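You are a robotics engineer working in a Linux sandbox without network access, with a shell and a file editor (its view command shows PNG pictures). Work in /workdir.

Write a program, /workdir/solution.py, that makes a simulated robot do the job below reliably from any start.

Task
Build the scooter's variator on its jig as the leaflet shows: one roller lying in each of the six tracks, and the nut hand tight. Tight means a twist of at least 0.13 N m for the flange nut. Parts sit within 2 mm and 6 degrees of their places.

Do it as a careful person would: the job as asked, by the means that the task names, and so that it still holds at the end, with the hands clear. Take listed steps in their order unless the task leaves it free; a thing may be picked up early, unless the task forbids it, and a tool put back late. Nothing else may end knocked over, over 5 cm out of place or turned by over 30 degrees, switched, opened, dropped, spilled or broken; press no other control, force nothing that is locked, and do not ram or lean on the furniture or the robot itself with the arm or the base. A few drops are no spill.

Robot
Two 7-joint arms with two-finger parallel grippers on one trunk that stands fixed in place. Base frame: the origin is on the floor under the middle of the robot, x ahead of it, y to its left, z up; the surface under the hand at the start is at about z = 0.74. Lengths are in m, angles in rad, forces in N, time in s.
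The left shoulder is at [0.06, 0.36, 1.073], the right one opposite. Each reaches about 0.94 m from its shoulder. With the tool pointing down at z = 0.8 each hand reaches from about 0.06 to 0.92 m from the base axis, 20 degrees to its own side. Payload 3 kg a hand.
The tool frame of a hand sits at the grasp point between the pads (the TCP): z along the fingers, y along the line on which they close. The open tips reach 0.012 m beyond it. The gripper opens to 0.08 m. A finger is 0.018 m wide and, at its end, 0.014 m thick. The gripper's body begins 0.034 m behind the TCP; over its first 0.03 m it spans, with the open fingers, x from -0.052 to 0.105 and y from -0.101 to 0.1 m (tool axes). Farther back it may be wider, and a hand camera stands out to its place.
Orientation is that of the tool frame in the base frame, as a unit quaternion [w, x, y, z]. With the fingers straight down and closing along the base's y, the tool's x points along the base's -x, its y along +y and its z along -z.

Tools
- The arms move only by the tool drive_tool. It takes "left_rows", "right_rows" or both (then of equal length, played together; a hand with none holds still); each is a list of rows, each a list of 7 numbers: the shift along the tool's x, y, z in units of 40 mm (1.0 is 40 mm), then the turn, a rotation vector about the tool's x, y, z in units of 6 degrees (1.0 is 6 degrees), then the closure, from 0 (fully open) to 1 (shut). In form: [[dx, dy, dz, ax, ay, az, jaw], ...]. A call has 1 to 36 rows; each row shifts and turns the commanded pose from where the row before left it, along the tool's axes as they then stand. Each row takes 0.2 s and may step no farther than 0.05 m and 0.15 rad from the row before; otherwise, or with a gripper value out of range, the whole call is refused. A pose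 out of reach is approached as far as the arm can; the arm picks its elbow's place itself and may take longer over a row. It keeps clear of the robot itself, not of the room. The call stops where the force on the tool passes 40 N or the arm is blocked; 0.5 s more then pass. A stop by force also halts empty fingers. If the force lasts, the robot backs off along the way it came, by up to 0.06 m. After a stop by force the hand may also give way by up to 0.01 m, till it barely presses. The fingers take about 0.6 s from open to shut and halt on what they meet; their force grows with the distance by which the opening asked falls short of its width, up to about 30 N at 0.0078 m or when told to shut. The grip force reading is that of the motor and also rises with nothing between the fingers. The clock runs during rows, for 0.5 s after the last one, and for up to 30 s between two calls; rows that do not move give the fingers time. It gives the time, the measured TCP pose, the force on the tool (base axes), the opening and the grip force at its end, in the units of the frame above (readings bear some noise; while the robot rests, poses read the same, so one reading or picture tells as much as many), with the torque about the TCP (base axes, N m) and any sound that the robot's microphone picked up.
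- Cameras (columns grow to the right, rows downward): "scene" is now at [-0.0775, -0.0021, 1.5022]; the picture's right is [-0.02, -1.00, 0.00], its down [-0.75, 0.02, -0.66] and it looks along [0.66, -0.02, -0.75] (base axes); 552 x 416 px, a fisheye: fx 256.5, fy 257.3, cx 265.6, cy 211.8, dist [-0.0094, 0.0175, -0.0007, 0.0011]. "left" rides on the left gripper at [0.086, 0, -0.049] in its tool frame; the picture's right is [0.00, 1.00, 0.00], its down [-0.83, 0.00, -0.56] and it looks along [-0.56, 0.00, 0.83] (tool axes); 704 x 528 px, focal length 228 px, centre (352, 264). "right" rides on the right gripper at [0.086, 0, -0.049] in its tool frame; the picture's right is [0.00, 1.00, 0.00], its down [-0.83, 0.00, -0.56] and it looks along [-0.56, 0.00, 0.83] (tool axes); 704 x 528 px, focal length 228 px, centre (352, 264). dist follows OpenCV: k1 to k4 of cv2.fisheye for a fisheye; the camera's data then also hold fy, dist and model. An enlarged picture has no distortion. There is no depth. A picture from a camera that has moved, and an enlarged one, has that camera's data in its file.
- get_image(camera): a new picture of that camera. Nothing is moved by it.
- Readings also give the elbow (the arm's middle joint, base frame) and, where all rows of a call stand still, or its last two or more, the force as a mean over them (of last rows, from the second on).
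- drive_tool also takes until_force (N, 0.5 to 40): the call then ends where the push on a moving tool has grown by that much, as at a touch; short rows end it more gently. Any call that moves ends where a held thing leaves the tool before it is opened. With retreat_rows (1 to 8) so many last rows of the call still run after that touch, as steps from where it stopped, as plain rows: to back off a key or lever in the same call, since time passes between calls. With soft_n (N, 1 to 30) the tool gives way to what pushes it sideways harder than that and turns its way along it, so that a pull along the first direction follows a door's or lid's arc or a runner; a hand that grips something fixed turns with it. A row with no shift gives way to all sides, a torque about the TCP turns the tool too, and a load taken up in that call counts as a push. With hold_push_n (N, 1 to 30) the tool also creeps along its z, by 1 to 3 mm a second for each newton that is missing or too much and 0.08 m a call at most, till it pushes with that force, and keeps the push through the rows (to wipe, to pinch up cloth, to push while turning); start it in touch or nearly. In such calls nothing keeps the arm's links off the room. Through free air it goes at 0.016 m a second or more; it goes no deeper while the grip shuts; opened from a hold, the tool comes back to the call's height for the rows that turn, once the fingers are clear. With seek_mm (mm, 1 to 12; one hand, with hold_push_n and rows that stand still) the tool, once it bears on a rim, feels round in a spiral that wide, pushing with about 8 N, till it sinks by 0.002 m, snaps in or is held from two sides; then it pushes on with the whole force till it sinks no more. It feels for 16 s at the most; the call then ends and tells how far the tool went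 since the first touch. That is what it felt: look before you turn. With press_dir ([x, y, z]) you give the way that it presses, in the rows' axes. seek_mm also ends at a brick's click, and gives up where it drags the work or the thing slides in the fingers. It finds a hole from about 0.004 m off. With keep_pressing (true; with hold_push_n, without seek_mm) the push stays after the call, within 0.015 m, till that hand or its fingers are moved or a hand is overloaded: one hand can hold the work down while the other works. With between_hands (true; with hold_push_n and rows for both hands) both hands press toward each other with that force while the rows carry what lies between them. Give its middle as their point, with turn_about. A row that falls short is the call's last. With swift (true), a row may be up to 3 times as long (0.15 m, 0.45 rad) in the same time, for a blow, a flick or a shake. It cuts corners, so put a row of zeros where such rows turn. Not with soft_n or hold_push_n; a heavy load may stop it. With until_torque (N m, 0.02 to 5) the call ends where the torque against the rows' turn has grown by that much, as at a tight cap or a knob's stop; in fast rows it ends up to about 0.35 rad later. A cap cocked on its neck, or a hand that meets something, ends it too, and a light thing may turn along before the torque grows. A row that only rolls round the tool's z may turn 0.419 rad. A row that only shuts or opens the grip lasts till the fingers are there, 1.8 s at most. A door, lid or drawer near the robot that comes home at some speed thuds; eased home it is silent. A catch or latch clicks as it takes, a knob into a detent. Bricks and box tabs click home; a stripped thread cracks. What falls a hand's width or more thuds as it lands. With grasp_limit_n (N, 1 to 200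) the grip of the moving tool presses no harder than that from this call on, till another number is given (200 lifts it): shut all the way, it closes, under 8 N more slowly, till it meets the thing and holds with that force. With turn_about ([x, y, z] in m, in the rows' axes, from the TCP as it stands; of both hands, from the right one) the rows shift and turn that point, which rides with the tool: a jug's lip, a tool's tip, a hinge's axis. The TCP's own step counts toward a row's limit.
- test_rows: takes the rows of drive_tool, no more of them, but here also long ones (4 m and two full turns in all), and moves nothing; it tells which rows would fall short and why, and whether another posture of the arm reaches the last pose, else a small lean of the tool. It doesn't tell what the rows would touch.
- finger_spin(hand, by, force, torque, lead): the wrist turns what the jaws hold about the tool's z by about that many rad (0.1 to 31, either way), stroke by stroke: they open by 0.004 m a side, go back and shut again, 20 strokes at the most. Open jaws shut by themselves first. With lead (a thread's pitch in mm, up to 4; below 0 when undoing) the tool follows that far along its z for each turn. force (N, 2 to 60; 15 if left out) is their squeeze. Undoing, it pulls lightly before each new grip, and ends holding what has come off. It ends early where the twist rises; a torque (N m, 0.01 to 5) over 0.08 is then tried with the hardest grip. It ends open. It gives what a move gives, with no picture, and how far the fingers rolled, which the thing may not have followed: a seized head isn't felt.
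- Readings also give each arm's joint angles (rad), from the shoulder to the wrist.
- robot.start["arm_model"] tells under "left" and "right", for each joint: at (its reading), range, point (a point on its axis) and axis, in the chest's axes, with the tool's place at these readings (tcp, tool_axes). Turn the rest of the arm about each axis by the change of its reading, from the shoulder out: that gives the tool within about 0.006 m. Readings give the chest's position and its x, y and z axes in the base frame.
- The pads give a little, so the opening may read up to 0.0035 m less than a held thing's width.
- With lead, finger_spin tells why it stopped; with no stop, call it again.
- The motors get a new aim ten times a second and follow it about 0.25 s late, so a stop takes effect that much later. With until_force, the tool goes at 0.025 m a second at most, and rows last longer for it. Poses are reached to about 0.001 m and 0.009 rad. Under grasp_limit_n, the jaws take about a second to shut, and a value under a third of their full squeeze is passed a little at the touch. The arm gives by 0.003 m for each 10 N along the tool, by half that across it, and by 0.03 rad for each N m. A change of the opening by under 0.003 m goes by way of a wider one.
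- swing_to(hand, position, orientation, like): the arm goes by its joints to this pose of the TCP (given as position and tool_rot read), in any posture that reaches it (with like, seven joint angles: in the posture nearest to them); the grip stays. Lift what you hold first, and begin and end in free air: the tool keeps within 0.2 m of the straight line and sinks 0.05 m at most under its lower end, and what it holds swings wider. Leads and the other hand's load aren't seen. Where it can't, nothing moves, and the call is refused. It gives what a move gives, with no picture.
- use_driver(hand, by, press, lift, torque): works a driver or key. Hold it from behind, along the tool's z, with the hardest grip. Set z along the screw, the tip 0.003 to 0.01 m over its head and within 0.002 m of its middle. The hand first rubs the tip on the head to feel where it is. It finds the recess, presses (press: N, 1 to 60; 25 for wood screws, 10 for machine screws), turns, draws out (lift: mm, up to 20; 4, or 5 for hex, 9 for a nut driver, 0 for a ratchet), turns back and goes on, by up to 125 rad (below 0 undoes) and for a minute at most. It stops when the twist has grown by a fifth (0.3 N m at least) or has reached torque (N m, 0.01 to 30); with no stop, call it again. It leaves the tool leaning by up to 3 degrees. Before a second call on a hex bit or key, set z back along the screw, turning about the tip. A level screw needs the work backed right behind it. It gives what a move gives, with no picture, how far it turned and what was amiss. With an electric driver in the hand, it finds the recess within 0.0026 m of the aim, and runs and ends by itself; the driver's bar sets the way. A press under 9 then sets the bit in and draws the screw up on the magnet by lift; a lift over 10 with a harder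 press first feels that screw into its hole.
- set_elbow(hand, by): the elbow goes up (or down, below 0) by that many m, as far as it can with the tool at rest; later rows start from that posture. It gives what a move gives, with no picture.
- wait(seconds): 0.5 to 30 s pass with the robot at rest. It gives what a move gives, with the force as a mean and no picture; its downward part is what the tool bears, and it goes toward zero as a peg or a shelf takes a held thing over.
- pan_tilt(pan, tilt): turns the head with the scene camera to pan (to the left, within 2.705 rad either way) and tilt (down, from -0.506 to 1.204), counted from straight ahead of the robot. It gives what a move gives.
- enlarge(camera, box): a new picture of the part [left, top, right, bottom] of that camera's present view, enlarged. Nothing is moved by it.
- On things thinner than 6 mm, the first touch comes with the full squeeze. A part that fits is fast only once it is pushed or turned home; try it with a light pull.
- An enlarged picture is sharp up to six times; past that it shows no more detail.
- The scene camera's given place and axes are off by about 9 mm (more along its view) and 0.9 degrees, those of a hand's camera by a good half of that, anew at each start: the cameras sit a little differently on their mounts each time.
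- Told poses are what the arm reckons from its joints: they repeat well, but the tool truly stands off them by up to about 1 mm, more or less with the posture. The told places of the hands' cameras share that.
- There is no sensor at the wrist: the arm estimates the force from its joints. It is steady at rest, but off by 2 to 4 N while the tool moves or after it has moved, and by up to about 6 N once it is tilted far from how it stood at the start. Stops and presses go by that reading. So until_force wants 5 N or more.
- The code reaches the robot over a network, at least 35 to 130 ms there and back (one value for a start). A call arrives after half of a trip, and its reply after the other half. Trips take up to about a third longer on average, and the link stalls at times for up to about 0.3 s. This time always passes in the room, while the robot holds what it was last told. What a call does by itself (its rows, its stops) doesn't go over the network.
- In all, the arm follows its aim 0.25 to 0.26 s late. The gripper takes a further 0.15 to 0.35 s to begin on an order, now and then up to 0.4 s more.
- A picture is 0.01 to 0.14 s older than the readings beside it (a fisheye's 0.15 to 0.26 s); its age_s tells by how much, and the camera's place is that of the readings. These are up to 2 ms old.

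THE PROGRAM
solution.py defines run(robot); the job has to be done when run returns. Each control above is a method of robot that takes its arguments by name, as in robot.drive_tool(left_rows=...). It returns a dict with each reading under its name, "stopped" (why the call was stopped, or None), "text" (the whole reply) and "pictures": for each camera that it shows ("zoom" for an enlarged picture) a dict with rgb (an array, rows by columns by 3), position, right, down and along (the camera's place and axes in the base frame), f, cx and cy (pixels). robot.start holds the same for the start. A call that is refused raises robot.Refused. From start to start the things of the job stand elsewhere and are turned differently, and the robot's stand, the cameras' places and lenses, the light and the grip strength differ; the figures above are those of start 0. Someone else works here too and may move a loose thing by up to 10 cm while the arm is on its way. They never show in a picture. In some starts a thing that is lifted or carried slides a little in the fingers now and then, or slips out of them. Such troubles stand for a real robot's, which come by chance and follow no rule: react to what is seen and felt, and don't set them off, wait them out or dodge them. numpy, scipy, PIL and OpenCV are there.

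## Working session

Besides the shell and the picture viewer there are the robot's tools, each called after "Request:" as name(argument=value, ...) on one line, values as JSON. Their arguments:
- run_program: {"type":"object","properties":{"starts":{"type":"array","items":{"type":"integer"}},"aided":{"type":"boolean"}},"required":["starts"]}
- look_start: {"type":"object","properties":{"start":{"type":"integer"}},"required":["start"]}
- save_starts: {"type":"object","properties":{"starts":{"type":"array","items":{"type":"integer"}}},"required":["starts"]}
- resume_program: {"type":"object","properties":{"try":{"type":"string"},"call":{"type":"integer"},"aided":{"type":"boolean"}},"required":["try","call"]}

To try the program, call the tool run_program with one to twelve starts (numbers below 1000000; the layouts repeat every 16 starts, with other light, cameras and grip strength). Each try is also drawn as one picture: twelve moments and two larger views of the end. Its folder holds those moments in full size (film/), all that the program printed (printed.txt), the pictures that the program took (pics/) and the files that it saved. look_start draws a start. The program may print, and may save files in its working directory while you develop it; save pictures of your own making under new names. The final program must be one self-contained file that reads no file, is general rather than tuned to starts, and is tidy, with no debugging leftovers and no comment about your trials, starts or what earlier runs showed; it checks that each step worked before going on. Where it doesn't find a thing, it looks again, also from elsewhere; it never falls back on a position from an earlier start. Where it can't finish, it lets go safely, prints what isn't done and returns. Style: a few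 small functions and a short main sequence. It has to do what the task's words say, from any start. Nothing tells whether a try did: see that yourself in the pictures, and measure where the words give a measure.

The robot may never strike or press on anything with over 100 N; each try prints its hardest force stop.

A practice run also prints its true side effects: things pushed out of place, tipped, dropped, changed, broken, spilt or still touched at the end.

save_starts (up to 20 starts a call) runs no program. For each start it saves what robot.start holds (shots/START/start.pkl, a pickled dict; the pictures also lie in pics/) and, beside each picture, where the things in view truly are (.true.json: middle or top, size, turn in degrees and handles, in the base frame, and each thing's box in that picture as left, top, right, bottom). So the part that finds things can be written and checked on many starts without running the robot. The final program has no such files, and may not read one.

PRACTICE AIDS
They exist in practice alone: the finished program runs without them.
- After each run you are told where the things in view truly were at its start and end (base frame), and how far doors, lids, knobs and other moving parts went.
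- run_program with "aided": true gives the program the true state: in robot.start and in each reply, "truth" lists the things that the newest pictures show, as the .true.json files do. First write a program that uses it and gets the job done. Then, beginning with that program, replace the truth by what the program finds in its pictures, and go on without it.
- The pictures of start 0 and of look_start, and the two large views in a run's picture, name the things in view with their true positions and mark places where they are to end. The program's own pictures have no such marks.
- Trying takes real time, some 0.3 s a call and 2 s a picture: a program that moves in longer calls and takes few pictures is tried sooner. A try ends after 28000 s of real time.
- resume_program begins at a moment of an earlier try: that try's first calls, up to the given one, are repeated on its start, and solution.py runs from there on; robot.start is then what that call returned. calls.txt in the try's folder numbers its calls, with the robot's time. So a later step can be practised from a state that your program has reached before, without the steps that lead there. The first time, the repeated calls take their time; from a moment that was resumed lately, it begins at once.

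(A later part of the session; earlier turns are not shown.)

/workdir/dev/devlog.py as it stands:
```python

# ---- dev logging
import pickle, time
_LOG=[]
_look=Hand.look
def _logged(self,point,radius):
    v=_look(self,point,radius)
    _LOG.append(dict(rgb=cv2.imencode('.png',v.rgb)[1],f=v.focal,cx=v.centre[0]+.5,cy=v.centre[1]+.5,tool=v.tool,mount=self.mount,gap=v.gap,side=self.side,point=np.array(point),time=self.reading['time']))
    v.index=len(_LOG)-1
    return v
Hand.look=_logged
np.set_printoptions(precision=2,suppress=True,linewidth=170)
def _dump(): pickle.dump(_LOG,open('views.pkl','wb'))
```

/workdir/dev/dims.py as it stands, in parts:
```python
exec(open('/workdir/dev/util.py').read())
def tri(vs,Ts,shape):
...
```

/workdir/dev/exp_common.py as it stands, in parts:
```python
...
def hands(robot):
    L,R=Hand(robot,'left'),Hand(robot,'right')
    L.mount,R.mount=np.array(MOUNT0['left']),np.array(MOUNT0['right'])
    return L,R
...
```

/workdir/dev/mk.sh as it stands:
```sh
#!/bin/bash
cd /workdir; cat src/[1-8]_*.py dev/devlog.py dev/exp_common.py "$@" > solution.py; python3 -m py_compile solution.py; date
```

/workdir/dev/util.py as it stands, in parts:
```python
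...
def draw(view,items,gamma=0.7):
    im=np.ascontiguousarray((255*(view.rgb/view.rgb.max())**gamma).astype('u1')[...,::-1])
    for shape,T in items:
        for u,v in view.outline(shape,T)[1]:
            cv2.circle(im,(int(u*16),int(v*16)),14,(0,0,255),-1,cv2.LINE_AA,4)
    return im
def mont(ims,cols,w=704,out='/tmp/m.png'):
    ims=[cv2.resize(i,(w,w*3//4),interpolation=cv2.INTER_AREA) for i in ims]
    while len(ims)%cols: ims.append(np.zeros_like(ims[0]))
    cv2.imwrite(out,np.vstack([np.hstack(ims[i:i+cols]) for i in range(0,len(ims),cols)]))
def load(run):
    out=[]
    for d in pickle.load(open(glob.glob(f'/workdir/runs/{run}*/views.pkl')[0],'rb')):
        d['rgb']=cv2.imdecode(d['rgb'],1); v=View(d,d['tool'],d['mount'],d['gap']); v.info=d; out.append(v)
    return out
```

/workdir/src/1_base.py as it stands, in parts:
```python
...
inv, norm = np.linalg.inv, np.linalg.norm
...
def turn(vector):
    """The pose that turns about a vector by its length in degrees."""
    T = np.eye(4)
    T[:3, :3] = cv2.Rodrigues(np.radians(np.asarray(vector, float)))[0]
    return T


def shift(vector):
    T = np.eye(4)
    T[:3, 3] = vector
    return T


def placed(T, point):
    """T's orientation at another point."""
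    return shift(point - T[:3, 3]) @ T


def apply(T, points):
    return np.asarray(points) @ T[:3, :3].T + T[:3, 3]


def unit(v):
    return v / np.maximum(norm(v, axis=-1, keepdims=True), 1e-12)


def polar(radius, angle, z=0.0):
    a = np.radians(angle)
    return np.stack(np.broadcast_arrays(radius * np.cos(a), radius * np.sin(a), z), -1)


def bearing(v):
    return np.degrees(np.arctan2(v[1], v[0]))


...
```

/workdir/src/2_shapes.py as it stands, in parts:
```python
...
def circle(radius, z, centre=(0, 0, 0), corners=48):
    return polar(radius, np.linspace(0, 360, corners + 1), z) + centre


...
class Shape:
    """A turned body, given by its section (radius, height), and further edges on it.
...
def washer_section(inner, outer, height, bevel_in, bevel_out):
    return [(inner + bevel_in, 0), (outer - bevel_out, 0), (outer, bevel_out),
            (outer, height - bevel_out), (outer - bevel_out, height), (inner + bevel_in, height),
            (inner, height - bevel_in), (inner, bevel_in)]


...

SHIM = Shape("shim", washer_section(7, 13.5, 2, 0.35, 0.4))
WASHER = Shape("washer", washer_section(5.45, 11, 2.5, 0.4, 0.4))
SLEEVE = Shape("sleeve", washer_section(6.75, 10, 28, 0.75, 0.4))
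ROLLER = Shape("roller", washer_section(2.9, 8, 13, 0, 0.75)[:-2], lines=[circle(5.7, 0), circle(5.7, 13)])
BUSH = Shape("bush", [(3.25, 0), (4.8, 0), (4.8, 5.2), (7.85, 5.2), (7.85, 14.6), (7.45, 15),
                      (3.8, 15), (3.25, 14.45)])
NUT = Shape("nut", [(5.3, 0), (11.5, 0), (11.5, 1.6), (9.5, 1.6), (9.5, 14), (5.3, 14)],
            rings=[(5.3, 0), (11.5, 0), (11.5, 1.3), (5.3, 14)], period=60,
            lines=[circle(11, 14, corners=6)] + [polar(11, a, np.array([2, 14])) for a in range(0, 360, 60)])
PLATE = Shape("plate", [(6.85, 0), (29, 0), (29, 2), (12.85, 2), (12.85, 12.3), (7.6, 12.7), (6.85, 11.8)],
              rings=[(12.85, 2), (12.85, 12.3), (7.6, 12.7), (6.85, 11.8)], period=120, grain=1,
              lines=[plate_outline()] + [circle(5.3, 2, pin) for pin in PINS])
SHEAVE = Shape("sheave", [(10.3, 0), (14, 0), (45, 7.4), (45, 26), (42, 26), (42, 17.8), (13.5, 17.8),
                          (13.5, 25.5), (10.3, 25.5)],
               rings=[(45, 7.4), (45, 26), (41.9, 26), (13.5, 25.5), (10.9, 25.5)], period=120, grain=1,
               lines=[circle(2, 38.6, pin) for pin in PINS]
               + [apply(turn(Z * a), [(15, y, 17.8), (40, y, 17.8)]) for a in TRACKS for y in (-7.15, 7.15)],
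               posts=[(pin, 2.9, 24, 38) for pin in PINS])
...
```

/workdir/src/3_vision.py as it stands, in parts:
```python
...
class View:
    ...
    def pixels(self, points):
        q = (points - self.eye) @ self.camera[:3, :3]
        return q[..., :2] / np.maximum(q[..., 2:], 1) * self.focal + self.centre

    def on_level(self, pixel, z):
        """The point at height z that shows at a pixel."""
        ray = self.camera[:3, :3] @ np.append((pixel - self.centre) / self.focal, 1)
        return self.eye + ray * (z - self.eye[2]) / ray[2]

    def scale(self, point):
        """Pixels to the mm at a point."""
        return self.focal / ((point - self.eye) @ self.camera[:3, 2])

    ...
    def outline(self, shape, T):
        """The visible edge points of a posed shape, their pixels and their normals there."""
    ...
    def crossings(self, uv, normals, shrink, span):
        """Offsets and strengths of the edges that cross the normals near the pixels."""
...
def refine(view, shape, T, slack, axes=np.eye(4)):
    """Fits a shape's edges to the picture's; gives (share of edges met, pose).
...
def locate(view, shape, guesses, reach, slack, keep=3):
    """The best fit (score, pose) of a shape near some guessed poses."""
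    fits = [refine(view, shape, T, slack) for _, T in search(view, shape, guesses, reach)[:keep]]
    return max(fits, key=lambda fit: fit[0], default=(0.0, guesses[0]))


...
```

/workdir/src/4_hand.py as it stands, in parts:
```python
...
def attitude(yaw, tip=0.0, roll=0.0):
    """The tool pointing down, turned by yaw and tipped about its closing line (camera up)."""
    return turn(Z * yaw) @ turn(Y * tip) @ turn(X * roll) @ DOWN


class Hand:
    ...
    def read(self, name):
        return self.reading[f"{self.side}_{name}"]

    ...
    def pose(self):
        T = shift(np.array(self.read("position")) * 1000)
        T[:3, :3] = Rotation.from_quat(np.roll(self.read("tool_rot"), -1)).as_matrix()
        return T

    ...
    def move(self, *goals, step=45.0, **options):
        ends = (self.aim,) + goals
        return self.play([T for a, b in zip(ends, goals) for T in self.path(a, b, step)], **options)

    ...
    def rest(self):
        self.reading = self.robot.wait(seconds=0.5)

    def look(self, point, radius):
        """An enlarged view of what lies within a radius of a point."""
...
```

View /tmp/m.png

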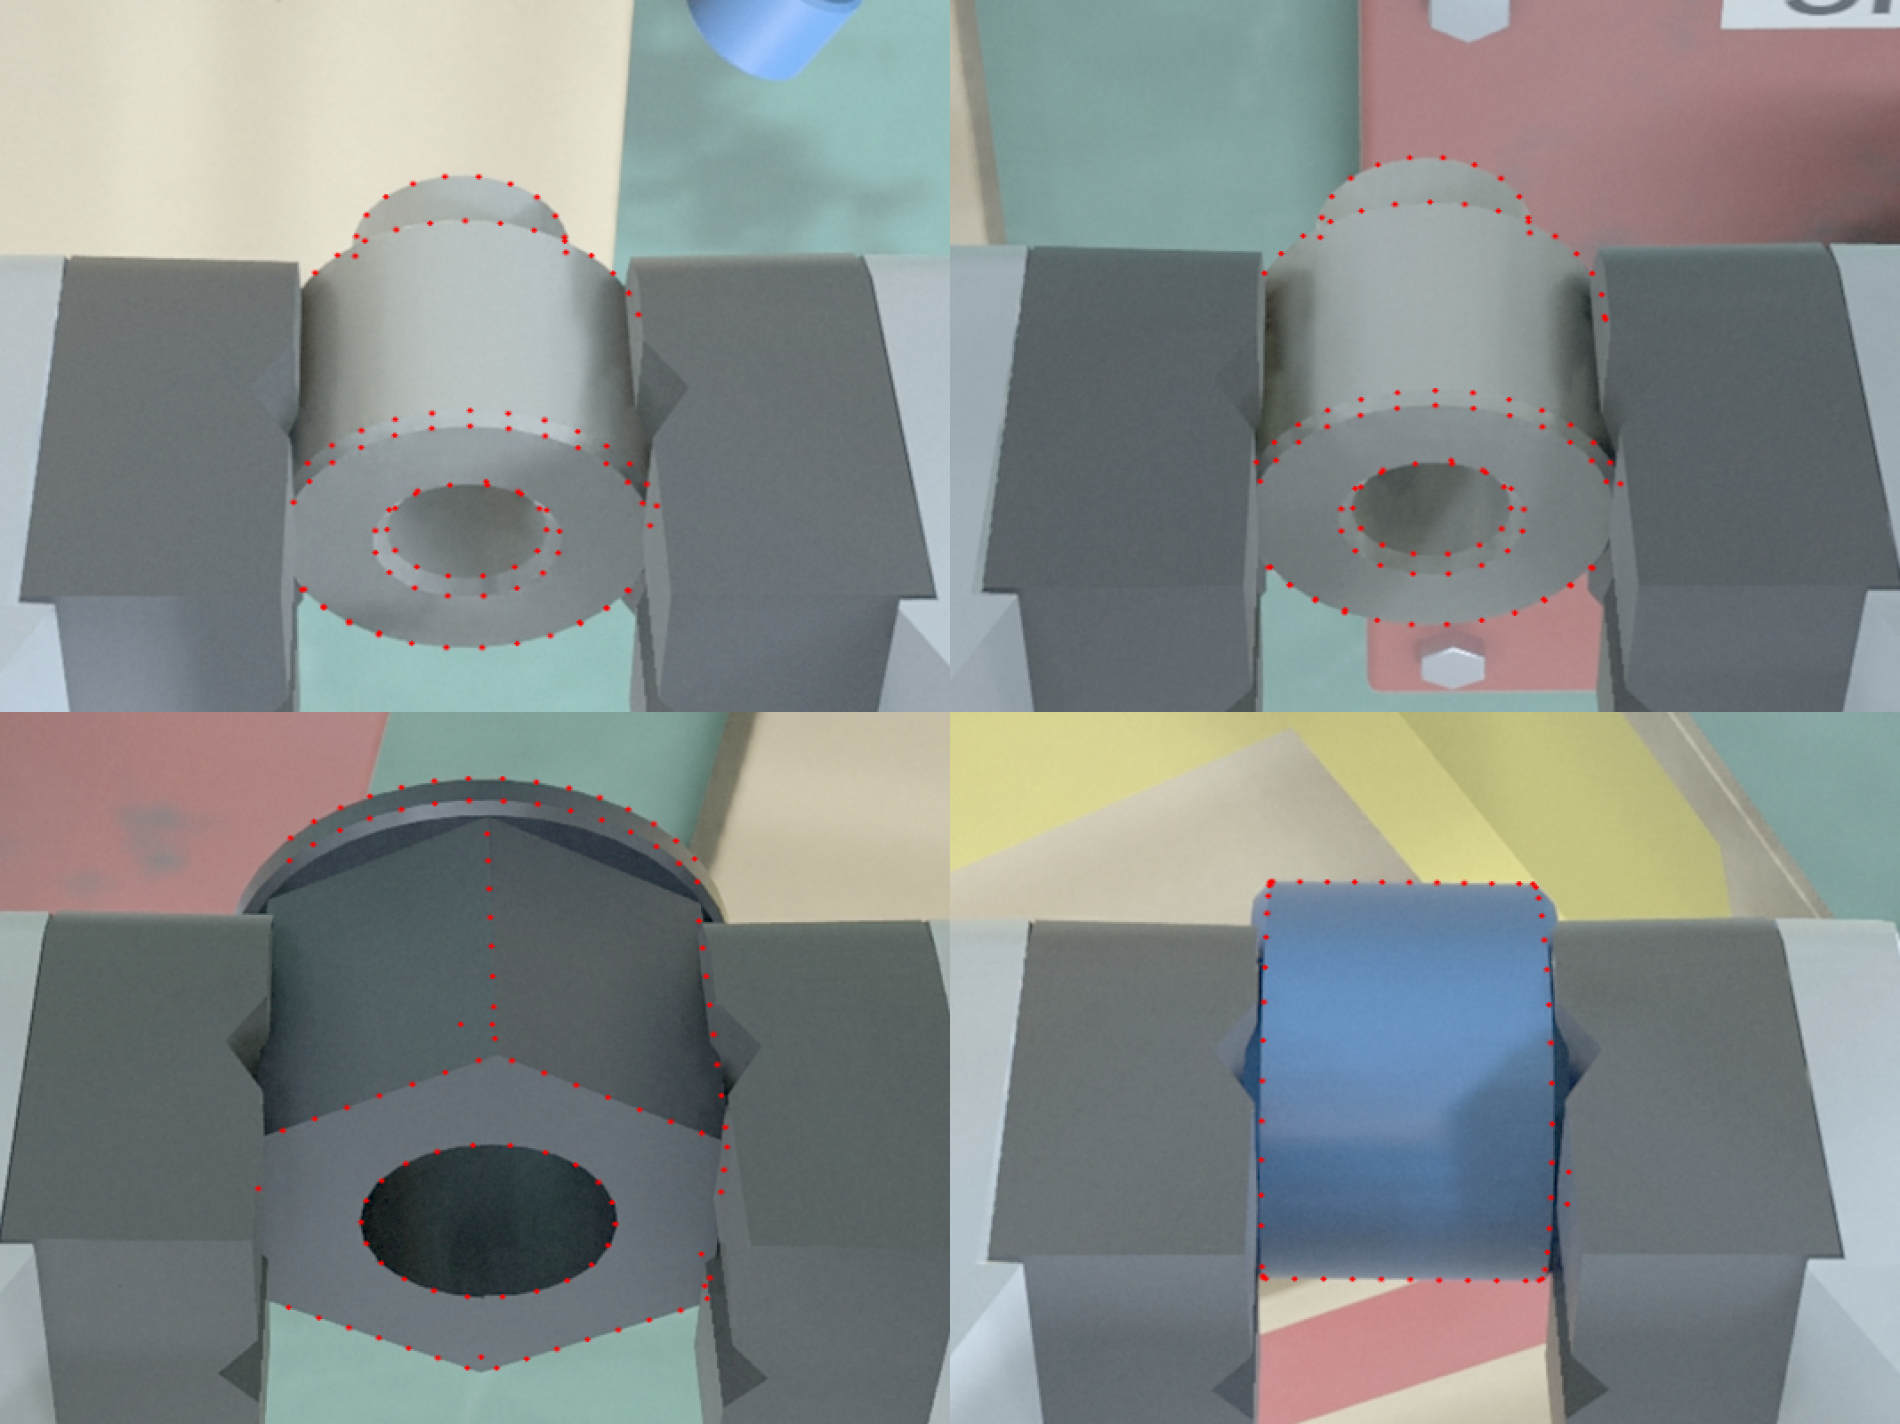

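```bash
cd /workdir && python3 - <<'E'
import json,glob,collections
seen=collections.defaultdict(dict)
for s in range(16):
    for f in glob.glob(f'shots/{s}/pics/*.true.json'):
        for t in json.load(open(f))['things']:
            if t['name'] not in ('roller weight','guide bush'): seen[t['name']][s]=t
for n,d in seen.items():
    print(n,len(d))
    if n not in ('dark shim','steel sleeve','sliding sheave','ramp plate','bright washer','flange nut'):
        for s,t in sorted(d.items()): print('   ',s,t['centre'],t['size'],t['yaw'])
E
cat > dev/e5.py <<'E'
def body(robot):
    L,R=hands(robot)
    for h,items in ((L,[(SHIM,(554,353,762)),(SLEEVE,(658,434,740)),(SHEAVE,(656,330,752)),(PLATE,(664.5,195.8,763)),(WASHER,(563,224,762)),(NUT,(614,61,740))]),
                    (R,[(BUSH,(551,-96,740)),(ROLLER,(524,-195,741.5)),(BUSH,(564,-299,752))])):
        for n,(shape,p) in enumerate(items):
            c=np.array(p)+shape.middle
            yaws=[-150,-70,0,70][::1 if n%2 else -1]
            for yaw in yaws:
                up=45 if shape not in (SHEAVE,PLATE) else 60
                A=attitude(yaw*h.sign)
                h.move(placed(A,c+Z*up+A[:3,0]*10)); h.rest()
                v=h.look(c,shape.radius*1.3+8); print(v.index,shape.name,yaw)
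        h.move(shift((560,330*h.sign,950))@attitude(0))
    for p,yaw in (((700,-250,1000),0),((650,-100,950),-30),((650,-450,950),30),((720,-60,1000),0)):
        R.move(shift(p)@attitude(yaw,-10)); R.rest(); R.look(np.array([900,-250,800]),1000)
E
dev/mk.sh dev/e5.py
```

```text
dark shim 16
steel sleeve 16
sliding sheave 16
ramp plate 16
bright washer 16
flange nut 16
roller board 6
    0 [0.64, -0.285, 0.749] [0.28, 0.2, 0.019] -90.0
    2 [0.69, -0.335, 0.749] [0.28, 0.2, 0.019] -90.0
    7 [0.59, -0.235, 0.749] [0.28, 0.2, 0.019] -90.0
    8 [0.64, -0.385, 0.749] [0.28, 0.2, 0.019] -90.0
    12 [0.716, -0.431, 0.749] [0.28, 0.2, 0.019] -92.0
    14 [0.64, -0.435, 0.749] [0.28, 0.2, 0.019] -90.0
sheave board 9
    1 [0.69, 0.265, 0.753] [0.28, 0.2, 0.026] -90.0
    3 [0.74, 0.265, 0.753] [0.28, 0.2, 0.026] -90.0
    4 [0.74, 0.315, 0.753] [0.28, 0.2, 0.026] -90.0
    5 [0.627, 0.264, 0.753] [0.28, 0.2, 0.026] -95.0
    6 [0.74, 0.165, 0.753] [0.28, 0.2, 0.026] -90.0
    9 [0.755, 0.276, 0.753] [0.28, 0.2, 0.026] -91.0
    10 [0.718, 0.152, 0.753] [0.28, 0.2, 0.026] -90.0
    11 [0.575, 0.155, 0.753] [0.28, 0.2, 0.026] -84.0
    15 [0.69, 0.265, 0.753] [0.28, 0.2, 0.026] -90.0
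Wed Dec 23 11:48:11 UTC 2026
```

Request:
run_program(starts=[0])

```text
start 0: the program ran to its end; ended at 173 s after 122 calls; force stops 0; side effects: none; picture: runs/011_start0/film.png
truly, at the start (base frame, m): dark shim middle [0.554, 0.353, 0.763], turned -86.0 degrees; steel sleeve middle [0.658, 0.434, 0.754], turned 30.0 degrees; sliding sheave middle [0.656, 0.33, 0.771], turned -86.0 degrees; ramp plate middle [0.661, 0.195, 0.77], turned -86.0 degrees; bright washer middle [0.563, 0.224, 0.763], turned -86.0 degrees; roller weight middle [0.511, -0.388, 0.748], turned 154.0 degrees; roller weight middle [0.524, -0.195, 0.748], turned -29.0 degrees; roller weight middle [0.606, -0.306, 0.76], turned 102.0 degrees; roller weight middle [0.739, -0.196, 0.76], turned 149.0 degrees; roller weight middle [0.52, -0.35, 0.748], turned 170.0 degrees; roller weight middle [0.706, -0.304, 0.76], turned 156.0 degrees; guide bush middle [0.564, -0.299, 0.759], turned 157.0 degrees; guide bush middle [0.671, -0.122, 0.747], turned -77.0 degrees; guide bush middle [0.551, -0.096, 0.747], turned 28.0 degrees; flange nut middle [0.614, 0.061, 0.747], turned -14.0 degrees; roller board middle [0.64, -0.285, 0.749], turned -90.0 degrees
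truly, at the end (base frame, m): dark shim middle [0.554, 0.353, 0.763], turned -86.0 degrees; steel sleeve middle [0.658, 0.434, 0.754], turned 30.0 degrees; sliding sheave middle [0.656, 0.33, 0.771], turned -86.0 degrees; ramp plate middle [0.661, 0.195, 0.77], turned -86.0 degrees; bright washer middle [0.563, 0.224, 0.763], turned -86.0 degrees; roller weight middle [0.511, -0.388, 0.748], turned 154.0 degrees; roller weight middle [0.524, -0.195, 0.748], turned -29.0 degrees; roller weight middle [0.606, -0.306, 0.76], turned 102.0 degrees; roller weight middle [0.739, -0.196, 0.76], turned 149.0 degrees; roller weight middle [0.52, -0.35, 0.748], turned 170.0 degrees; roller weight middle [0.706, -0.304, 0.76], turned 156.0 degrees; guide bush middle [0.564, -0.299, 0.759], turned 157.0 degrees; guide bush middle [0.671, -0.122, 0.747], turned -77.0 degrees; guide bush middle [0.551, -0.096, 0.747], turned 28.0 degrees; flange nut middle [0.614, 0.061, 0.747], turned -14.0 degrees; sheave board middle [0.621, 0.257, 0.753], turned -86.0 degrees
0 shim 70
1 shim 0
2 shim -70
3 shim -150
4 sleeve -150
5 sleeve -70
6 sleeve 0
7 sleeve 70
8 sheave 70
9 sheave 0
10 sheave -70
11 sheave -150
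12 plate -150
13 plate -70
14 plate 0
15 plate 70
16 washer 70
17 washer 0
18 washer -70
19 washer -150
20 nut -150
21 nut -70
22 nut 0
23 nut 70
24 bush 70
25 bush 0
26 bush -70
27 bush -150
28 roller -150
29 roller -70
30 roller 0
31 roller 70
32 bush 70
33 bush 0
34 bush -70
35 bush -150
```

```bash
cd /workdir && cat > dev/dimfit.py <<'E'
exec(open('/workdir/dev/util.py').read())
V=load('011')
def lying(p,az): return shift(p)@turn(Z*az)@turn(Y*90)@shift(-ROLLER.middle)
sets=[(SHIM,0,(554,353,762)),(SLEEVE,4,(658,434,740)),(SHEAVE,8,(656,330,752)),(PLATE,12,(664.5,195.8,763)),(WASHER,16,(563,224,762)),(NUT,20,(614,61,740)),(BUSH,24,(551,-96,740)),(ROLLER,28,None),(BUSH,32,(564,-299,752))]
ims=[]
for shape,k,p in sets:
    vs=V[k:k+4]
    g=[lying((524,-195,748),a) for a in range(0,180,10)] if p is None else [shift(p)@turn(Z*a) for a in np.arange(0,max(shape.period,1),6)]
    fits=[locate(v,shape,g,6,(4,4,4,2,2,8)) for v in vs]
    print(shape.name)
    for sc,T in fits: print('   ',round(sc,2),apply(T,shape.middle),T[:3,2])
    T=max(fits,key=lambda f:f[0])[1]
    T=placed(T,T[:3,3]+np.mean([apply(f[1],shape.middle) for f in fits],0)-apply(T,shape.middle))
    # groups by (r,z)
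    data=[]
    for v,(sc,Tv) in zip(vs,fits):
        Tv=refine(v,shape,T,(1,1,1,.3,.3,1))[1]
        pts,uv,n=v.outline(shape,Tv)
        off,st=v.crossings(uv,n,1.0,4); w=st*np.exp(-.5*(off/1.5)**2); j=w.argmax(1); r=np.arange(len(j))
        ok=w[r,j]>0.4
        data.append((v,pts[ok],(uv+n*off[r,j][:,None])[ok],n[ok]))
        ims.append(draw(v,[(shape,Tv)]))
    key=lambda q:(round(float(np.hypot(q[0],q[1])),1),round(float(q[2]),1))
    import collections
    cnt=collections.Counter(key(q) for d in data for q in d[1])
    rings=[k_ for k_,c in sorted(cnt.items()) if c>=14]
    idx=[np.array([rings.index(key(q)) if key(q) in rings else len(rings) for q in d[1]]) for d in data]
    def res(x,mode):
        P=T@shift(x[:3])@turn(x[3:6]); out=[]
        for i,((v,pts,uv,n),ix) in enumerate(zip(data,idx)):
            q=pts*[1+x[6],1+x[6],1+x[7]]
            if mode:
                d=np.vstack([x[16:].reshape(-1,2),[0,0]])[ix]
                q=q+unit(pts*[1,1,0])*d[:,:1]+Z*d[:,1:]
            s=v.scale(P[:3,3])
            out.append(((v.pixels(apply(P,q))+x[8+2*i:10+2*i]*s-uv)*n).sum(1)/s/0.05)
        return np.concatenate(out+[x[8:16]/0.15*3,x[16:]/0.3,x[3:6]/3,x[6:8]/(0.05 if not mode else 0.01)])
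    for mode in (0,1):
        r=least_squares(res,np.zeros(16+2*len(rings)),args=(mode,),loss='soft_l1'); x=r.x
        print('  mode',mode,'scale',np.round(x[6:8],4),'pos',(T@shift(x[:3]))[:3,3],'offs',x[8:16],'rms',np.round(np.median(abs(r.fun))*0.05,3))
    for k_,d in zip(rings,x[16:].reshape(-1,2)): print('     ',k_,cnt[k_],'->',np.array([k_[0]*(1+x[6])+d[0],k_[1]*(1+x[7])+d[1]]))
mont(ims,8,250)
mont([draw(v,[]) for v in V[36:40]],2,900,'/tmp/m2.png')
E
python3 dev/dimfit.py
```

```text
shim
    0.73 [553.   353.29 762.03] [0. 0. 1.]
    0.75 [553.45 353.18 762.25] [0. 0. 1.]
    0.7 [553.49 352.93 762.17] [ 0. -0.  1.]
    0.79 [553.07 352.9  762.3 ] [ 0. -0.  1.]
  mode 0 scale [-0.    0.04] pos [553.25 353.15 761.42] offs [ 0.27 -0.28  0.03 -0.02  0.13 -0.01  0.12  0.07] rms 0.026
  mode 1 scale [ 0. -0.] pos [553.24 353.16 761.72] offs [ 0.26 -0.3   0.02 -0.03  0.14 -0.01  0.14  0.05] rms 0.021
      (7.0, 0.3) 16 -> [6.84 0.46]
      (7.0, 1.6) 86 -> [6.98 1.44]
      (7.3, 2.0) 118 -> [7.25 1.86]
      (13.1, 0.0) 27 -> [13.19 -0.14]
      (13.1, 2.0) 194 -> [13.06  1.8 ]
      (13.5, 0.4) 109 -> [13.4   0.11]
      (13.5, 1.6) 223 -> [13.45  1.35]
sleeve
    0.78 [656.59 433.38 752.15] [0.01 0.   1.  ]
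    0.68 [657.35 433.26 752.44] [0.01 0.   1.  ]
    0.74 [657.73 433.91 752.27] [ 0. -0.  1.]
    0.65 [657.44 434.43 752.61] [-0. -0.  1.]
  mode 0 scale [-0.   -0.01] pos [657.1  433.73 739.  ] offs [ 0.02 -0.04  0.04  0.11  0.1   0.   -0.01  0.42] rms 0.042
  mode 1 scale [-0.01 -0.  ] pos [657.09 433.79 739.03] offs [ 0.06 -0.12  0.03  0.04  0.06 -0.09 -0.02  0.29] rms 0.023
      (6.7, 27.2) 94 -> [ 6.65 27.05]
      (6.8, 27.2) 16 -> [ 6.75 27.03]
      (7.5, 28.0) 111 -> [ 7.41 27.88]
      (9.6, 28.0) 142 -> [ 9.58 27.86]
      (10.0, 0.4) 51 -> [9.94 0.55]
      (10.0, 27.6) 163 -> [10.   27.42]
sheave
    0.81 [654.99 330.36 764.43] [ 0. -0.  1.]
    0.85 [655.18 330.3  764.62] [ 0. -0.  1.]
    0.79 [655.04 330.02 764.73] [ 0. -0.  1.]
    0.84 [654.88 329.8  764.64] [ 0. -0.  1.]
  mode 0 scale [-0. -0.] pos [654.94 330.29 752.07] offs [ 0.01 -0.37  0.02 -0.1  -0.03  0.04  0.41  0.  ] rms 0.048
  mode 1 scale [-0.   -0.01] pos [654.93 330.32 752.29] offs [-0.02 -0.44 -0.01 -0.14 -0.03  0.    0.45 -0.06] rms 0.035
      (10.9, 25.5) 97 -> [10.86 25.37]
      (13.5, 25.5) 131 -> [13.47 25.24]
      (17.8, 17.8) 31 -> [17.64 17.56]
      (20.1, 17.8) 36 -> [19.89 17.55]
      (22.4, 17.8) 46 -> [22.19 17.55]
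      (24.8, 17.8) 46 -> [24.54 17.55]
      (27.2, 17.8) 43 -> [26.99 17.52]
      (29.6, 17.8) 43 -> [29.37 17.54]
      (32.1, 17.8) 42 -> [31.81 17.52]
      (34.5, 17.8) 40 -> [34.21 17.52]
      (36.9, 17.8) 41 -> [36.71 17.5 ]
      (39.4, 17.8) 30 -> [39.01 17.58]
      (41.8, 26.0) 264 -> [41.69 25.72]
      (41.9, 26.0) 122 -> [41.74 25.72]
      (44.9, 7.4) 87 -> [44.77  7.3 ]
      (44.9, 26.0) 302 -> [44.8  25.79]
      (45.0, 7.4) 48 -> [44.83  7.31]
      (45.0, 26.0) 137 -> [44.86 25.78]
plate
    0.77 [663.5  194.95 768.82] [ 0. -0.  1.]
    0.73 [664.05 195.08 769.26] [ 0. -0.  1.]
    0.8 [664.66 195.73 769.32] [ 0. -0.  1.]
    0.78 [664.36 196.16 769.11] [ 0. -0.  1.]
  mode 0 scale [-0.01  0.01] pos [663.87 195.54 763.32] offs [ 0.26 -0.13 -0.01  0.06  0.18  0.34 -0.26  0.18] rms 0.075
  mode 1 scale [-0.01  0.  ] pos [663.9  195.49 763.32] offs [ 0.21 -0.13 -0.01  0.03  0.22  0.32 -0.21  0.2 ] rms 0.056
      (6.8, 11.8) 62 -> [ 6.78 11.87]
      (7.6, 12.7) 70 -> [ 7.59 12.81]
      (12.8, 2.0) 54 -> [12.68  2.2 ]
      (12.8, 12.3) 102 -> [12.77 12.38]
      (31.9, 2.0) 16 -> [31.52  2.03]
      (33.6, 2.0) 16 -> [33.34  1.96]
      (36.6, 2.0) 16 -> [36.43  1.93]
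      (38.2, 2.0) 16 -> [38.05  1.94]
      (42.5, 2.0) 143 -> [42.32  1.97]
washer
    0.76 [561.92 224.4  762.11] [-0. -0.  1.]
    0.76 [562.27 224.   761.92] [ 0. -0.  1.]
    0.7 [561.96 223.51 762.17] [0. 0. 1.]
    0.77 [561.78 223.43 762.32] [0. 0. 1.]
  mode 0 scale [-0.    0.04] pos [561.81 223.91 761.25] offs [ 0.05  0.03  0.05 -0.12 -0.01  0.02  0.4   0.01] rms 0.021
  mode 1 scale [-0. -0.] pos [561.81 223.91 761.43] offs [ 0.06  0.03  0.06 -0.13 -0.02  0.02  0.39  0.01] rms 0.017
      (5.4, 0.4) 15 -> [5.3  0.61]
      (5.4, 2.1) 84 -> [5.38 2.01]
      (5.8, 2.5) 40 -> [5.74 2.48]
      (5.9, 2.5) 46 -> [5.84 2.47]
      (10.6, 0.0) 26 -> [10.79  0.06]
      (10.6, 2.5) 164 -> [10.57  2.43]
      (11.0, 0.4) 72 -> [10.95  0.24]
      (11.0, 2.1) 168 -> [10.96  1.98]
nut
    0.86 [612.76  60.82 745.33] [0.01 0.   1.  ]
    0.84 [613.43  60.81 745.3 ] [0. 0. 1.]
    0.85 [613.96  61.46 745.36] [-0. -0.  1.]
    0.85 [613.51  62.5  745.61] [ 0.   -0.01  1.  ]
  mode 0 scale [-0.   -0.02] pos [613.22  61.43 739.27] offs [ 0.27 -0.02 -0.07 -0.1  -0.    0.01  0.06  0.49] rms 0.019
  mode 1 scale [-0.01 -0.01] pos [613.22  61.43 739.12] offs [ 0.27 -0.02 -0.07 -0.1  -0.    0.02  0.06  0.49] rms 0.012
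      (5.3, 14.0) 88 -> [ 5.26 13.87]
      (9.5, 14.0) 16 -> [ 9.48 13.87]
      (9.6, 14.0) 32 -> [ 9.57 13.87]
      (9.7, 14.0) 16 -> [ 9.67 13.88]
      (9.8, 14.0) 16 -> [ 9.75 13.88]
      (9.9, 14.0) 16 -> [ 9.86 13.87]
      (10.1, 14.0) 15 -> [10.07 13.88]
      (10.2, 14.0) 15 -> [10.16 13.88]
      (10.4, 14.0) 16 -> [10.37 13.88]
      (10.6, 14.0) 16 -> [10.58 13.89]
      (10.9, 14.0) 14 -> [10.84 13.89]
      (11.0, 4.2) 15 -> [10.94  4.17]
      (11.0, 7.2) 14 -> [10.95  7.17]
      (11.0, 10.2) 15 -> [10.95 10.13]
      (11.0, 13.2) 15 -> [10.96 13.11]
      (11.5, 0.0) 90 -> [11.45  0.2 ]
      (11.5, 1.3) 90 -> [11.5   1.44]
bush
    0.84 [550.87 -96.75 746.63] [-0.  0.  1.]
    0.81 [551.6  -96.01 746.44] [-0.  0.  1.]
    0.86 [550.96 -95.3  746.66] [ 0. -0.  1.]
    0.83 [549.86 -95.45 746.54] [-0. -0.  1.]
  mode 0 scale [-0.01 -0.01] pos [550.61 -96.01 740.1 ] offs [-0.05 -0.02 -0.03 -0.03 -0.11 -0.01 -0.12  0.03] rms 0.021
  mode 1 scale [-0.01 -0.01] pos [550.61 -96.   740.03] offs [-0.05 -0.01 -0.03 -0.02 -0.11 -0.01 -0.11  0.03] rms 0.015
      (3.2, 14.4) 56 -> [ 3.16 14.28]
      (3.8, 15.0) 56 -> [ 3.72 14.89]
      (4.8, 0.0) 31 -> [4.91 0.25]
      (7.4, 15.0) 97 -> [ 7.34 14.89]
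      (7.8, 5.2) 66 -> [7.76 5.28]
      (7.8, 14.6) 132 -> [ 7.75 14.45]
roller
    0.7 [ 523.55 -194.92  747.92] [0.48 0.88 0.  ]
    0.74 [ 523.75 -194.81  747.82] [0.48 0.88 0.  ]
    0.69 [ 523.56 -195.17  748.07] [0.48 0.88 0.  ]
    0.7 [ 523.51 -194.66  748.14] [ 0.48  0.88 -0.  ]
  mode 0 scale [-0.  0.] pos [ 520.5  -200.67  747.97] offs [ 0.03  0.04 -0.06  0.01 -0.2   0.01  0.01 -0.13] rms 0.021
  mode 1 scale [ 0.   -0.01] pos [ 520.59 -200.49  747.97] offs [ 0.03  0.03 -0.07  0.01 -0.21  0.01  0.02 -0.12] rms 0.017
      (5.7, 0.0) 41 -> [ 5.66 -0.2 ]
      (5.7, 13.0) 22 -> [ 5.67 12.85]
      (7.2, 0.0) 80 -> [ 7.21 -0.19]
      (7.2, 13.0) 62 -> [ 7.21 12.81]
      (8.0, 0.8) 69 -> [7.99 0.57]
      (8.0, 12.2) 53 -> [ 7.99 12.05]
bush
    0.79 [ 564.14 -299.88  758.81] [0. 0. 1.]
    0.77 [ 564.61 -298.97  758.61] [-0.  0.  1.]
    0.81 [ 564.13 -298.18  758.67] [ 0.01 -0.    1.  ]
    0.81 [ 562.91 -298.24  758.62] [ 0. -0.  1.]
  mode 0 scale [-0.01 -0.01] pos [ 563.75 -298.98  752.34] offs [ 0.02  0.07 -0.   -0.18 -0.13 -0.11 -0.25  0.05] rms 0.021
  mode 1 scale [-0.01 -0.01] pos [ 563.75 -298.97  752.25] offs [ 0.02  0.08  0.   -0.17 -0.13 -0.1  -0.25  0.06] rms 0.017
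      (3.2, 14.4) 56 -> [ 3.15 14.29]
      (3.8, 15.0) 54 -> [ 3.72 14.91]
      (4.8, 0.0) 31 -> [4.89 0.24]
      (7.4, 15.0) 81 -> [ 7.33 14.9 ]
      (7.8, 5.2) 60 -> [7.75 5.27]
      (7.8, 14.6) 132 -> [ 7.74 14.46]
```

View /tmp/m2.png

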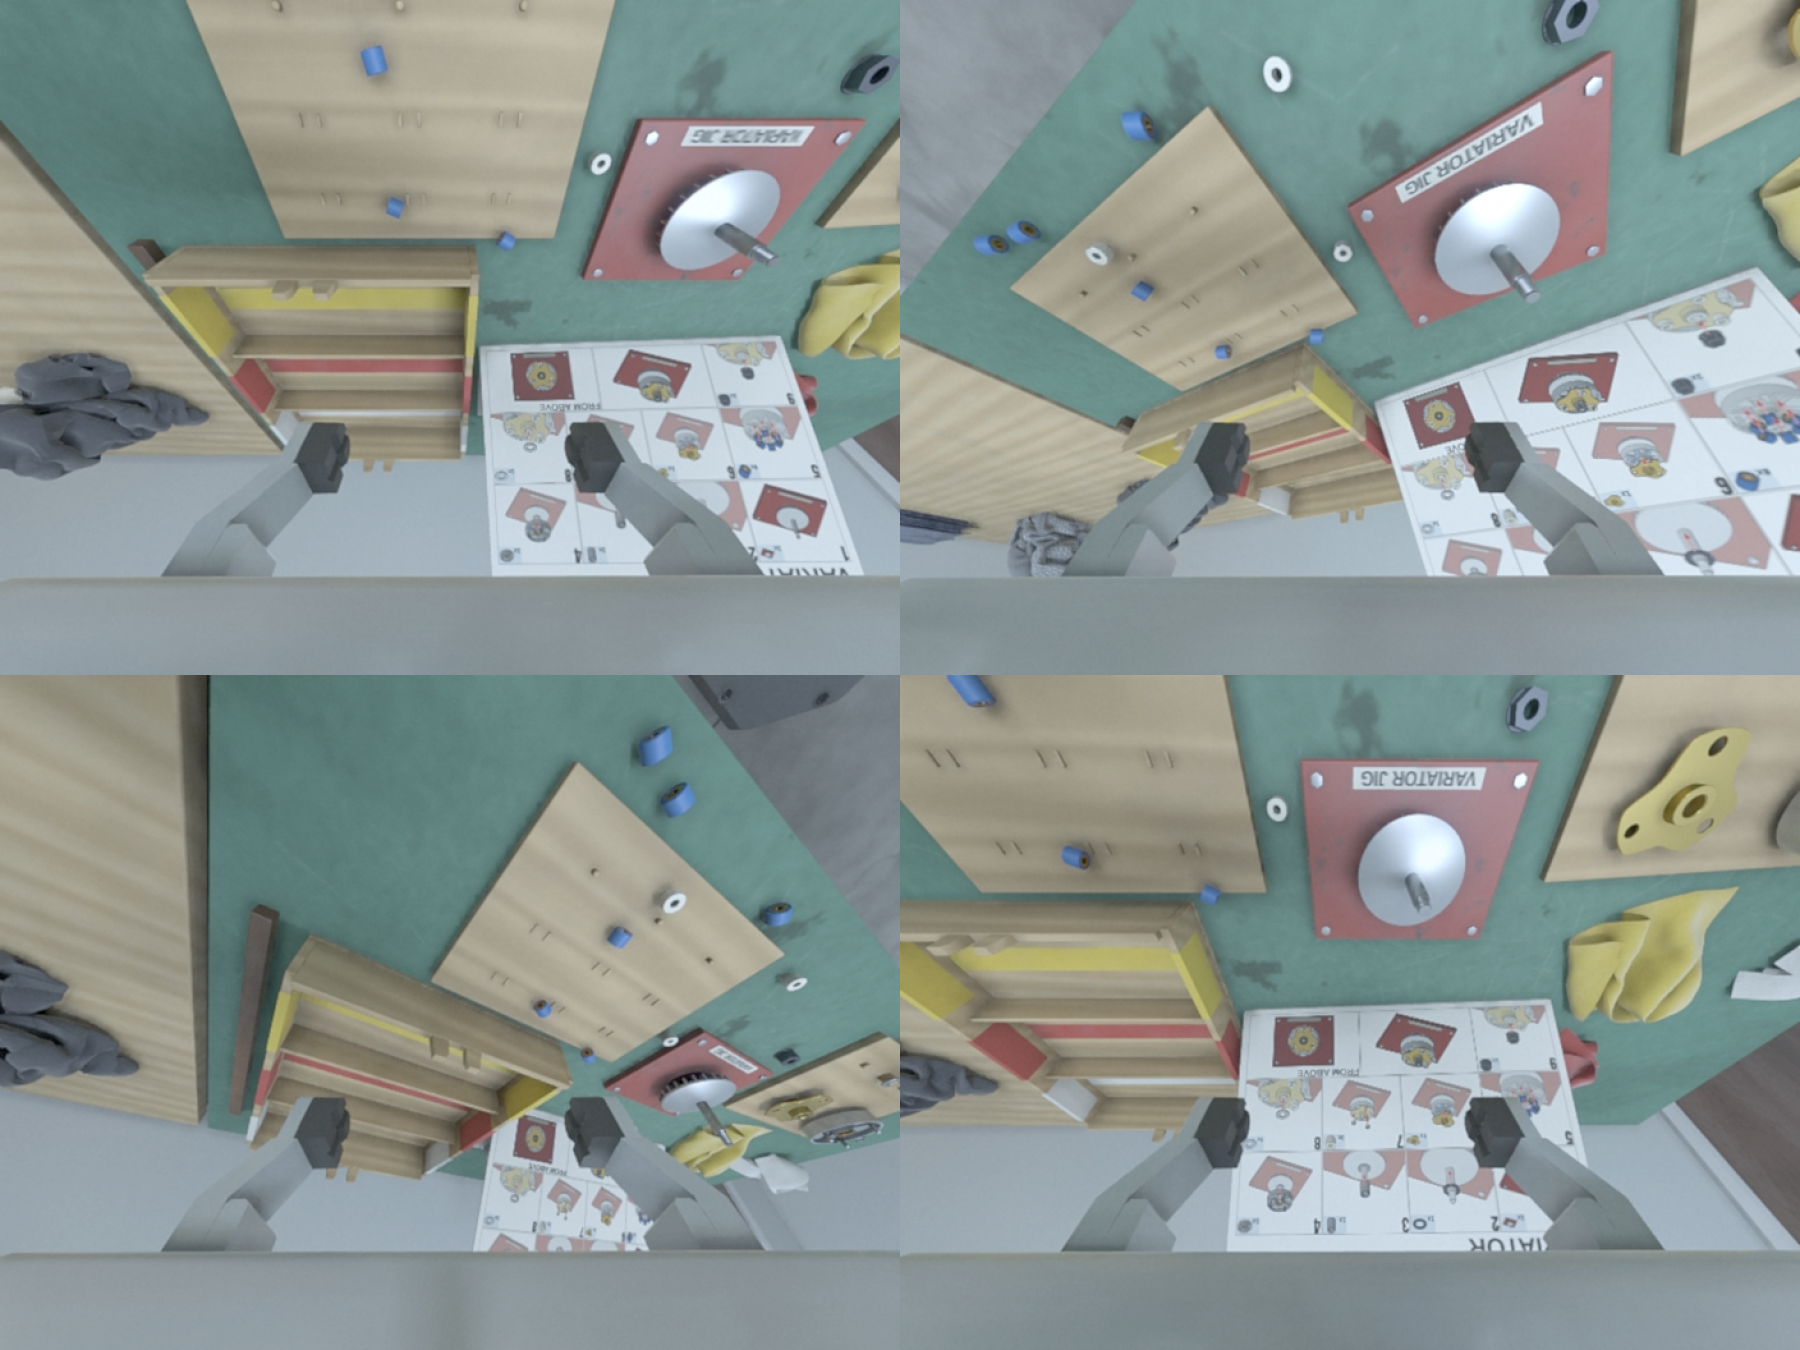

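```bash
cd /workdir && python3 - <<'E'
s=open('src/2_shapes.py').read()
s=s.replace('''BUSH = Shape("bush", [(3.25, 0), (4.8, 0), (4.8, 5.2), (7.85, 5.2), (7.85, 14.6), (7.45, 15),
                      (3.8, 15), (3.25, 14.45)])''','''BUSH = Shape("bush", [(3.7, 0), (4.45, 0), (4.9, 0.45), (4.9, 5.45), (7.75, 5.45), (7.75, 14.6), (7.35, 15),
                      (3.7, 15), (3.15, 14.45), (3.15, 0.55)])''')
s=s.replace('''rings=[(5.3, 0), (11.5, 0), (11.5, 1.3), (5.3, 14)], period=60,
            lines=[circle(11, 14, corners=6)] + [polar(11, a, np.array([2, 14])) for a in range(0, 360, 60)])''','''rings=[(5.25, 0), (11.5, 0.33), (11.5, 1.57), (5.27, 14)], period=60,
            lines=[circle(10.97, 14, corners=6)] + [polar(10.97, a, np.array([2, 14])) for a in range(0, 360, 60)])''')
s=s.replace('''washer_section(7, 13.5, 2, 0.35, 0.4)''','''washer_section(7, 13.5, 2, 0.35, 0.4)''').replace("washer_section(5.45, 11, 2.5, 0.4, 0.4)","washer_section(5.4, 11, 2.5, 0.4, 0.4)").replace("washer_section(6.75, 10, 28, 0.75, 0.4)","washer_section(6.7, 10, 28, 0.8, 0.42)")
s=s.replace('''[(6.85, 0), (29, 0), (29, 2), (12.85, 2), (12.85, 12.3), (7.6, 12.7), (6.85, 11.8)]''','''[(6.8, 0), (29, 0), (29, 2), (12.8, 2), (12.8, 12.3), (7.6, 12.7), (6.8, 11.8)]''').replace('''rings=[(12.85, 2), (12.85, 12.3), (7.6, 12.7), (6.85, 11.8)]''','''rings=[(12.8, 2.1), (12.8, 12.3), (7.6, 12.7), (6.8, 11.8)]''')
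open('src/2_shapes.py','w').write(s)
E
cat > /tmp/a.py <<'E'
exec(open('/workdir/dev/util.py').read())
V=load('010'); W=load('008')
for v,shape,h in ((V[7],BUSH,(0.33,0.1,18.57)),(V[14],BUSH,(-0.68,0,19.42)),(V[21],BUSH,(-.24,0,18.5)),(V[32],NUT,(.23,0,15.3)),(V[2],PLATE,(-.26,0,15.44)),(V[28],WASHER,(.06,0,7.96))):
    held=shift(h)@turn(Y*180)@turn(Z*(60 if shape is PLATE else 0))
    sc,T=locate(v,shape,[v.tool@held],3,(2,2,2,3,3,3)); print(shape.name,round(sc,2),(inv(v.tool)@T)[:3,3]-held[:3,3])
V=load('011')[36:]
def tri(obs):
    A=np.zeros((3,3)); b=np.zeros(3)
    for i,px in obs:
        v=V[i]; px=np.array(px,float)*704/900
        d=unit(v.on_level(px,0)-v.eye); M=np.eye(3)-np.outer(d,d); A+=M; b+=M@v.eye
    p=np.linalg.solve(A,b); return p-(715,-10,740)
print('front top right(near jig)',tri([(0,(478,280)),(1,(398,390)),(2,(570,405)),(3,(265,260))]))
print('front top left',tri([(0,(145,277)),(1,(222,447)),(2,(285,300))]))
print('latch',tri([(0,(322,298)),(2,(470,392)),(3,(85,278))]))
print('back top left',tri([(0,(270,440)),(2,(250,465))]))
print('back latch',tri([(0,(388,470)),(2,(350,502)),(1,(458,522))]))
print('front bottom',V[0].on_level(np.array([473,246])*704/900,740)-(715,-10,740),V[0].on_level(np.array([185,247])*704/900,740)-(715,-10,740))
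print('leaflet foot',V[0].on_level(np.array([482,347])*704/900,740)-(715,-10,740),V[0].on_level(np.array([780,337])*704/900,740)-(715,-10,740))
print('leaflet pt',tri([(0,(603,412)),(3,(462,397))]),tri([(0,(596,485)),(3,(441,550-75))]))
print('bar',V[2].on_level(np.array([265,235])*704/900,750)-(715,-10,740))
print('edge',V[2].on_level(np.array([700,25])*704/900,740)-(715,-10,740),V[2].on_level(np.array([208,200])*704/900,740)-(715,-10,740))
E
python3 /tmp/a.py; tail -2 runs/010_start0/calls.txt
cat > dev/e6.py <<'E'
def body(robot):
    L,R=hands(robot); L.jaw=1.0
    JL=shift((714.45,-9.5,739.2))
    z0=L.pose[2,3]-98.22
    L.move(shift(-Z*6)@L.aim,step=1,until_force=6); st(L,'down'); print('nut z',L.pose[2,3]-z0)
    L.rest(); st(L,'rest'); L.look(JL[:3,3]+Z*100,30)
    for k in range(3):
        L.reading=robot.finger_spin(hand='left',by=31,force=20,torque=0.25,lead=1.5); st(L,'spin'); print('z',L.pose[2,3]-z0, bearing(-L.pose[:3,0]))
        L.look(JL[:3,3]+Z*100,30)
E
dev/mk.sh dev/e6.py
```

```text
bush 0.7 [ 0.1  -0.03 -1.19]
bush 0.64 [ 0.08  0.   -0.27]
bush 0.67 [ 0.21  0.   -0.21]
nut 0.77 [-0.29  0.01  0.04]
plate 0.61 [-0.22  0.02 -0.27]
washer 0.8 [-0.21  0.09 -0.31]
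front top right(near jig) [  41.21 -217.65   63.43]
front top left [  40.54 -533.78   58.98]
latch [  43.95 -357.44   87.99]
back top left [ 317.34 -521.38   88.43]
back latch [ 426.87 -356.82   87.38]
front bottom [  38.85 -216.83    0.  ] [  40.06 -534.77    0.  ]
leaflet foot [ 198.13 -194.62    0.  ] [177.4 229.5   0. ]
leaflet pt [231.2  -35.83  84.61] [268.64 -62.1  166.38]
bar [  27.93 -571.03   10.  ]
edge [-232.02 -369.4     0.  ] [  26.31 -618.4     0.  ]
247 326.3 s drive_tool
248 326.4 s enlarge
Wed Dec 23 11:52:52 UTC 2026
```

Request:
resume_program(try="010_start0", call=248)

```text
start 0: the program ran to its end; ended at 477 s after 9 calls; force stops 0; side effects: none; picture: runs/012_start0/film.png
truly, at the start (base frame, m): dark shim middle [0.554, 0.353, 0.763], turned -86.0 degrees; steel sleeve middle [0.658, 0.434, 0.754], turned 30.0 degrees; sliding sheave middle [0.656, 0.33, 0.771], turned -86.0 degrees; ramp plate middle [0.661, 0.195, 0.77], turned -86.0 degrees; bright washer middle [0.563, 0.224, 0.763], turned -86.0 degrees; roller weight middle [0.511, -0.388, 0.748], turned 154.0 degrees; roller weight middle [0.524, -0.195, 0.748], turned -29.0 degrees; roller weight middle [0.606, -0.306, 0.76], turned 102.0 degrees; roller weight middle [0.739, -0.196, 0.76], turned 149.0 degrees; roller weight middle [0.52, -0.35, 0.748], turned 170.0 degrees; roller weight middle [0.706, -0.304, 0.76], turned 156.0 degrees; guide bush middle [0.564, -0.299, 0.759], turned 157.0 degrees; guide bush middle [0.671, -0.122, 0.747], turned -77.0 degrees; guide bush middle [0.551, -0.096, 0.747], turned 28.0 degrees; flange nut middle [0.614, 0.061, 0.747], turned -14.0 degrees; roller board middle [0.64, -0.285, 0.749], turned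 -90.0 degrees
truly, at the end (base frame, m): steel sleeve middle [0.715, -0.01, 0.803], turned 29.0 degrees; sliding sheave middle [0.715, -0.01, 0.808], turned -90.0 degrees; ramp plate middle [0.711, -0.01, 0.823], turned -91.0 degrees; bright washer middle [0.715, -0.01, 0.831], turned -86.0 degrees; roller weight middle [0.511, -0.388, 0.748], turned 154.0 degrees; roller weight middle [0.524, -0.195, 0.748], turned -29.0 degrees; roller weight middle [0.606, -0.306, 0.76], turned 102.0 degrees; roller weight middle [0.739, -0.196, 0.76], turned 149.0 degrees; roller weight middle [0.52, -0.35, 0.748], turned 170.0 degrees; roller weight middle [0.706, -0.304, 0.76], turned 156.0 degrees; guide bush middle [0.731, 0.018, 0.821], turned 125.0 degrees; guide bush middle [0.682, -0.01, 0.821], turned -158.0 degrees; guide bush middle [0.732, -0.038, 0.821], turned 144.0 degrees; flange nut middle [0.715, -0.01, 0.839], turned -38.0 degrees; variator jig middle [0.715, -0.01, 0.792], turned -90.0 degrees; roller board middle [0.64, -0.285, 0.749], turned -90.0 degrees
down t 328.6 [714.6  -9.8 853.5]  gap 18.6 grip 30.2 F [1.9, -0.7, 2.0] M [-0.06, -0.32, 0.22] ["stopped in row 7 (left hand): the force on the tool changed by as much as was asked; the commanded pose now lies on the row's line, as far along as the tool got"]
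nut z 93.42000000000007
rest t 329.7 [714.6  -9.8 853.5]  gap 18.6 grip 30.3 F [1.8, -0.8, 1.7] M [-0.04, -0.33, 0.21] 
spin t 392.4 [714.3  -9.7 849.2]  gap 29.8 grip 0.1 F [-0.2, -0.7, -0.3] M [0.07, -0.02, 0.02] ['fingers rolled: 20.071', 'strokes: 7']
z 89.12 119.5865806104856
spin t 453.4 [714.6 -10.4 846.2]  gap 29.8 grip 0.1 F [-0.6, 0.0, -1.0] M [-0.09, -0.21, 0.11] ['fingers rolled: 15.708', 'strokes: 6']
z 86.12 119.33016376896452
spin t 477.0 [714.4 -10.1 845.8]  gap 29.8 grip 0.1 F [-0.6, -0.6, -0.7] M [0.18, -0.18, -0.01] ['fingers rolled: 1.955', 'strokes: 3', 'stopped: the twist at the wrist rose to the torque asked for']
z 85.72000000000003 -128.3048082512653
```

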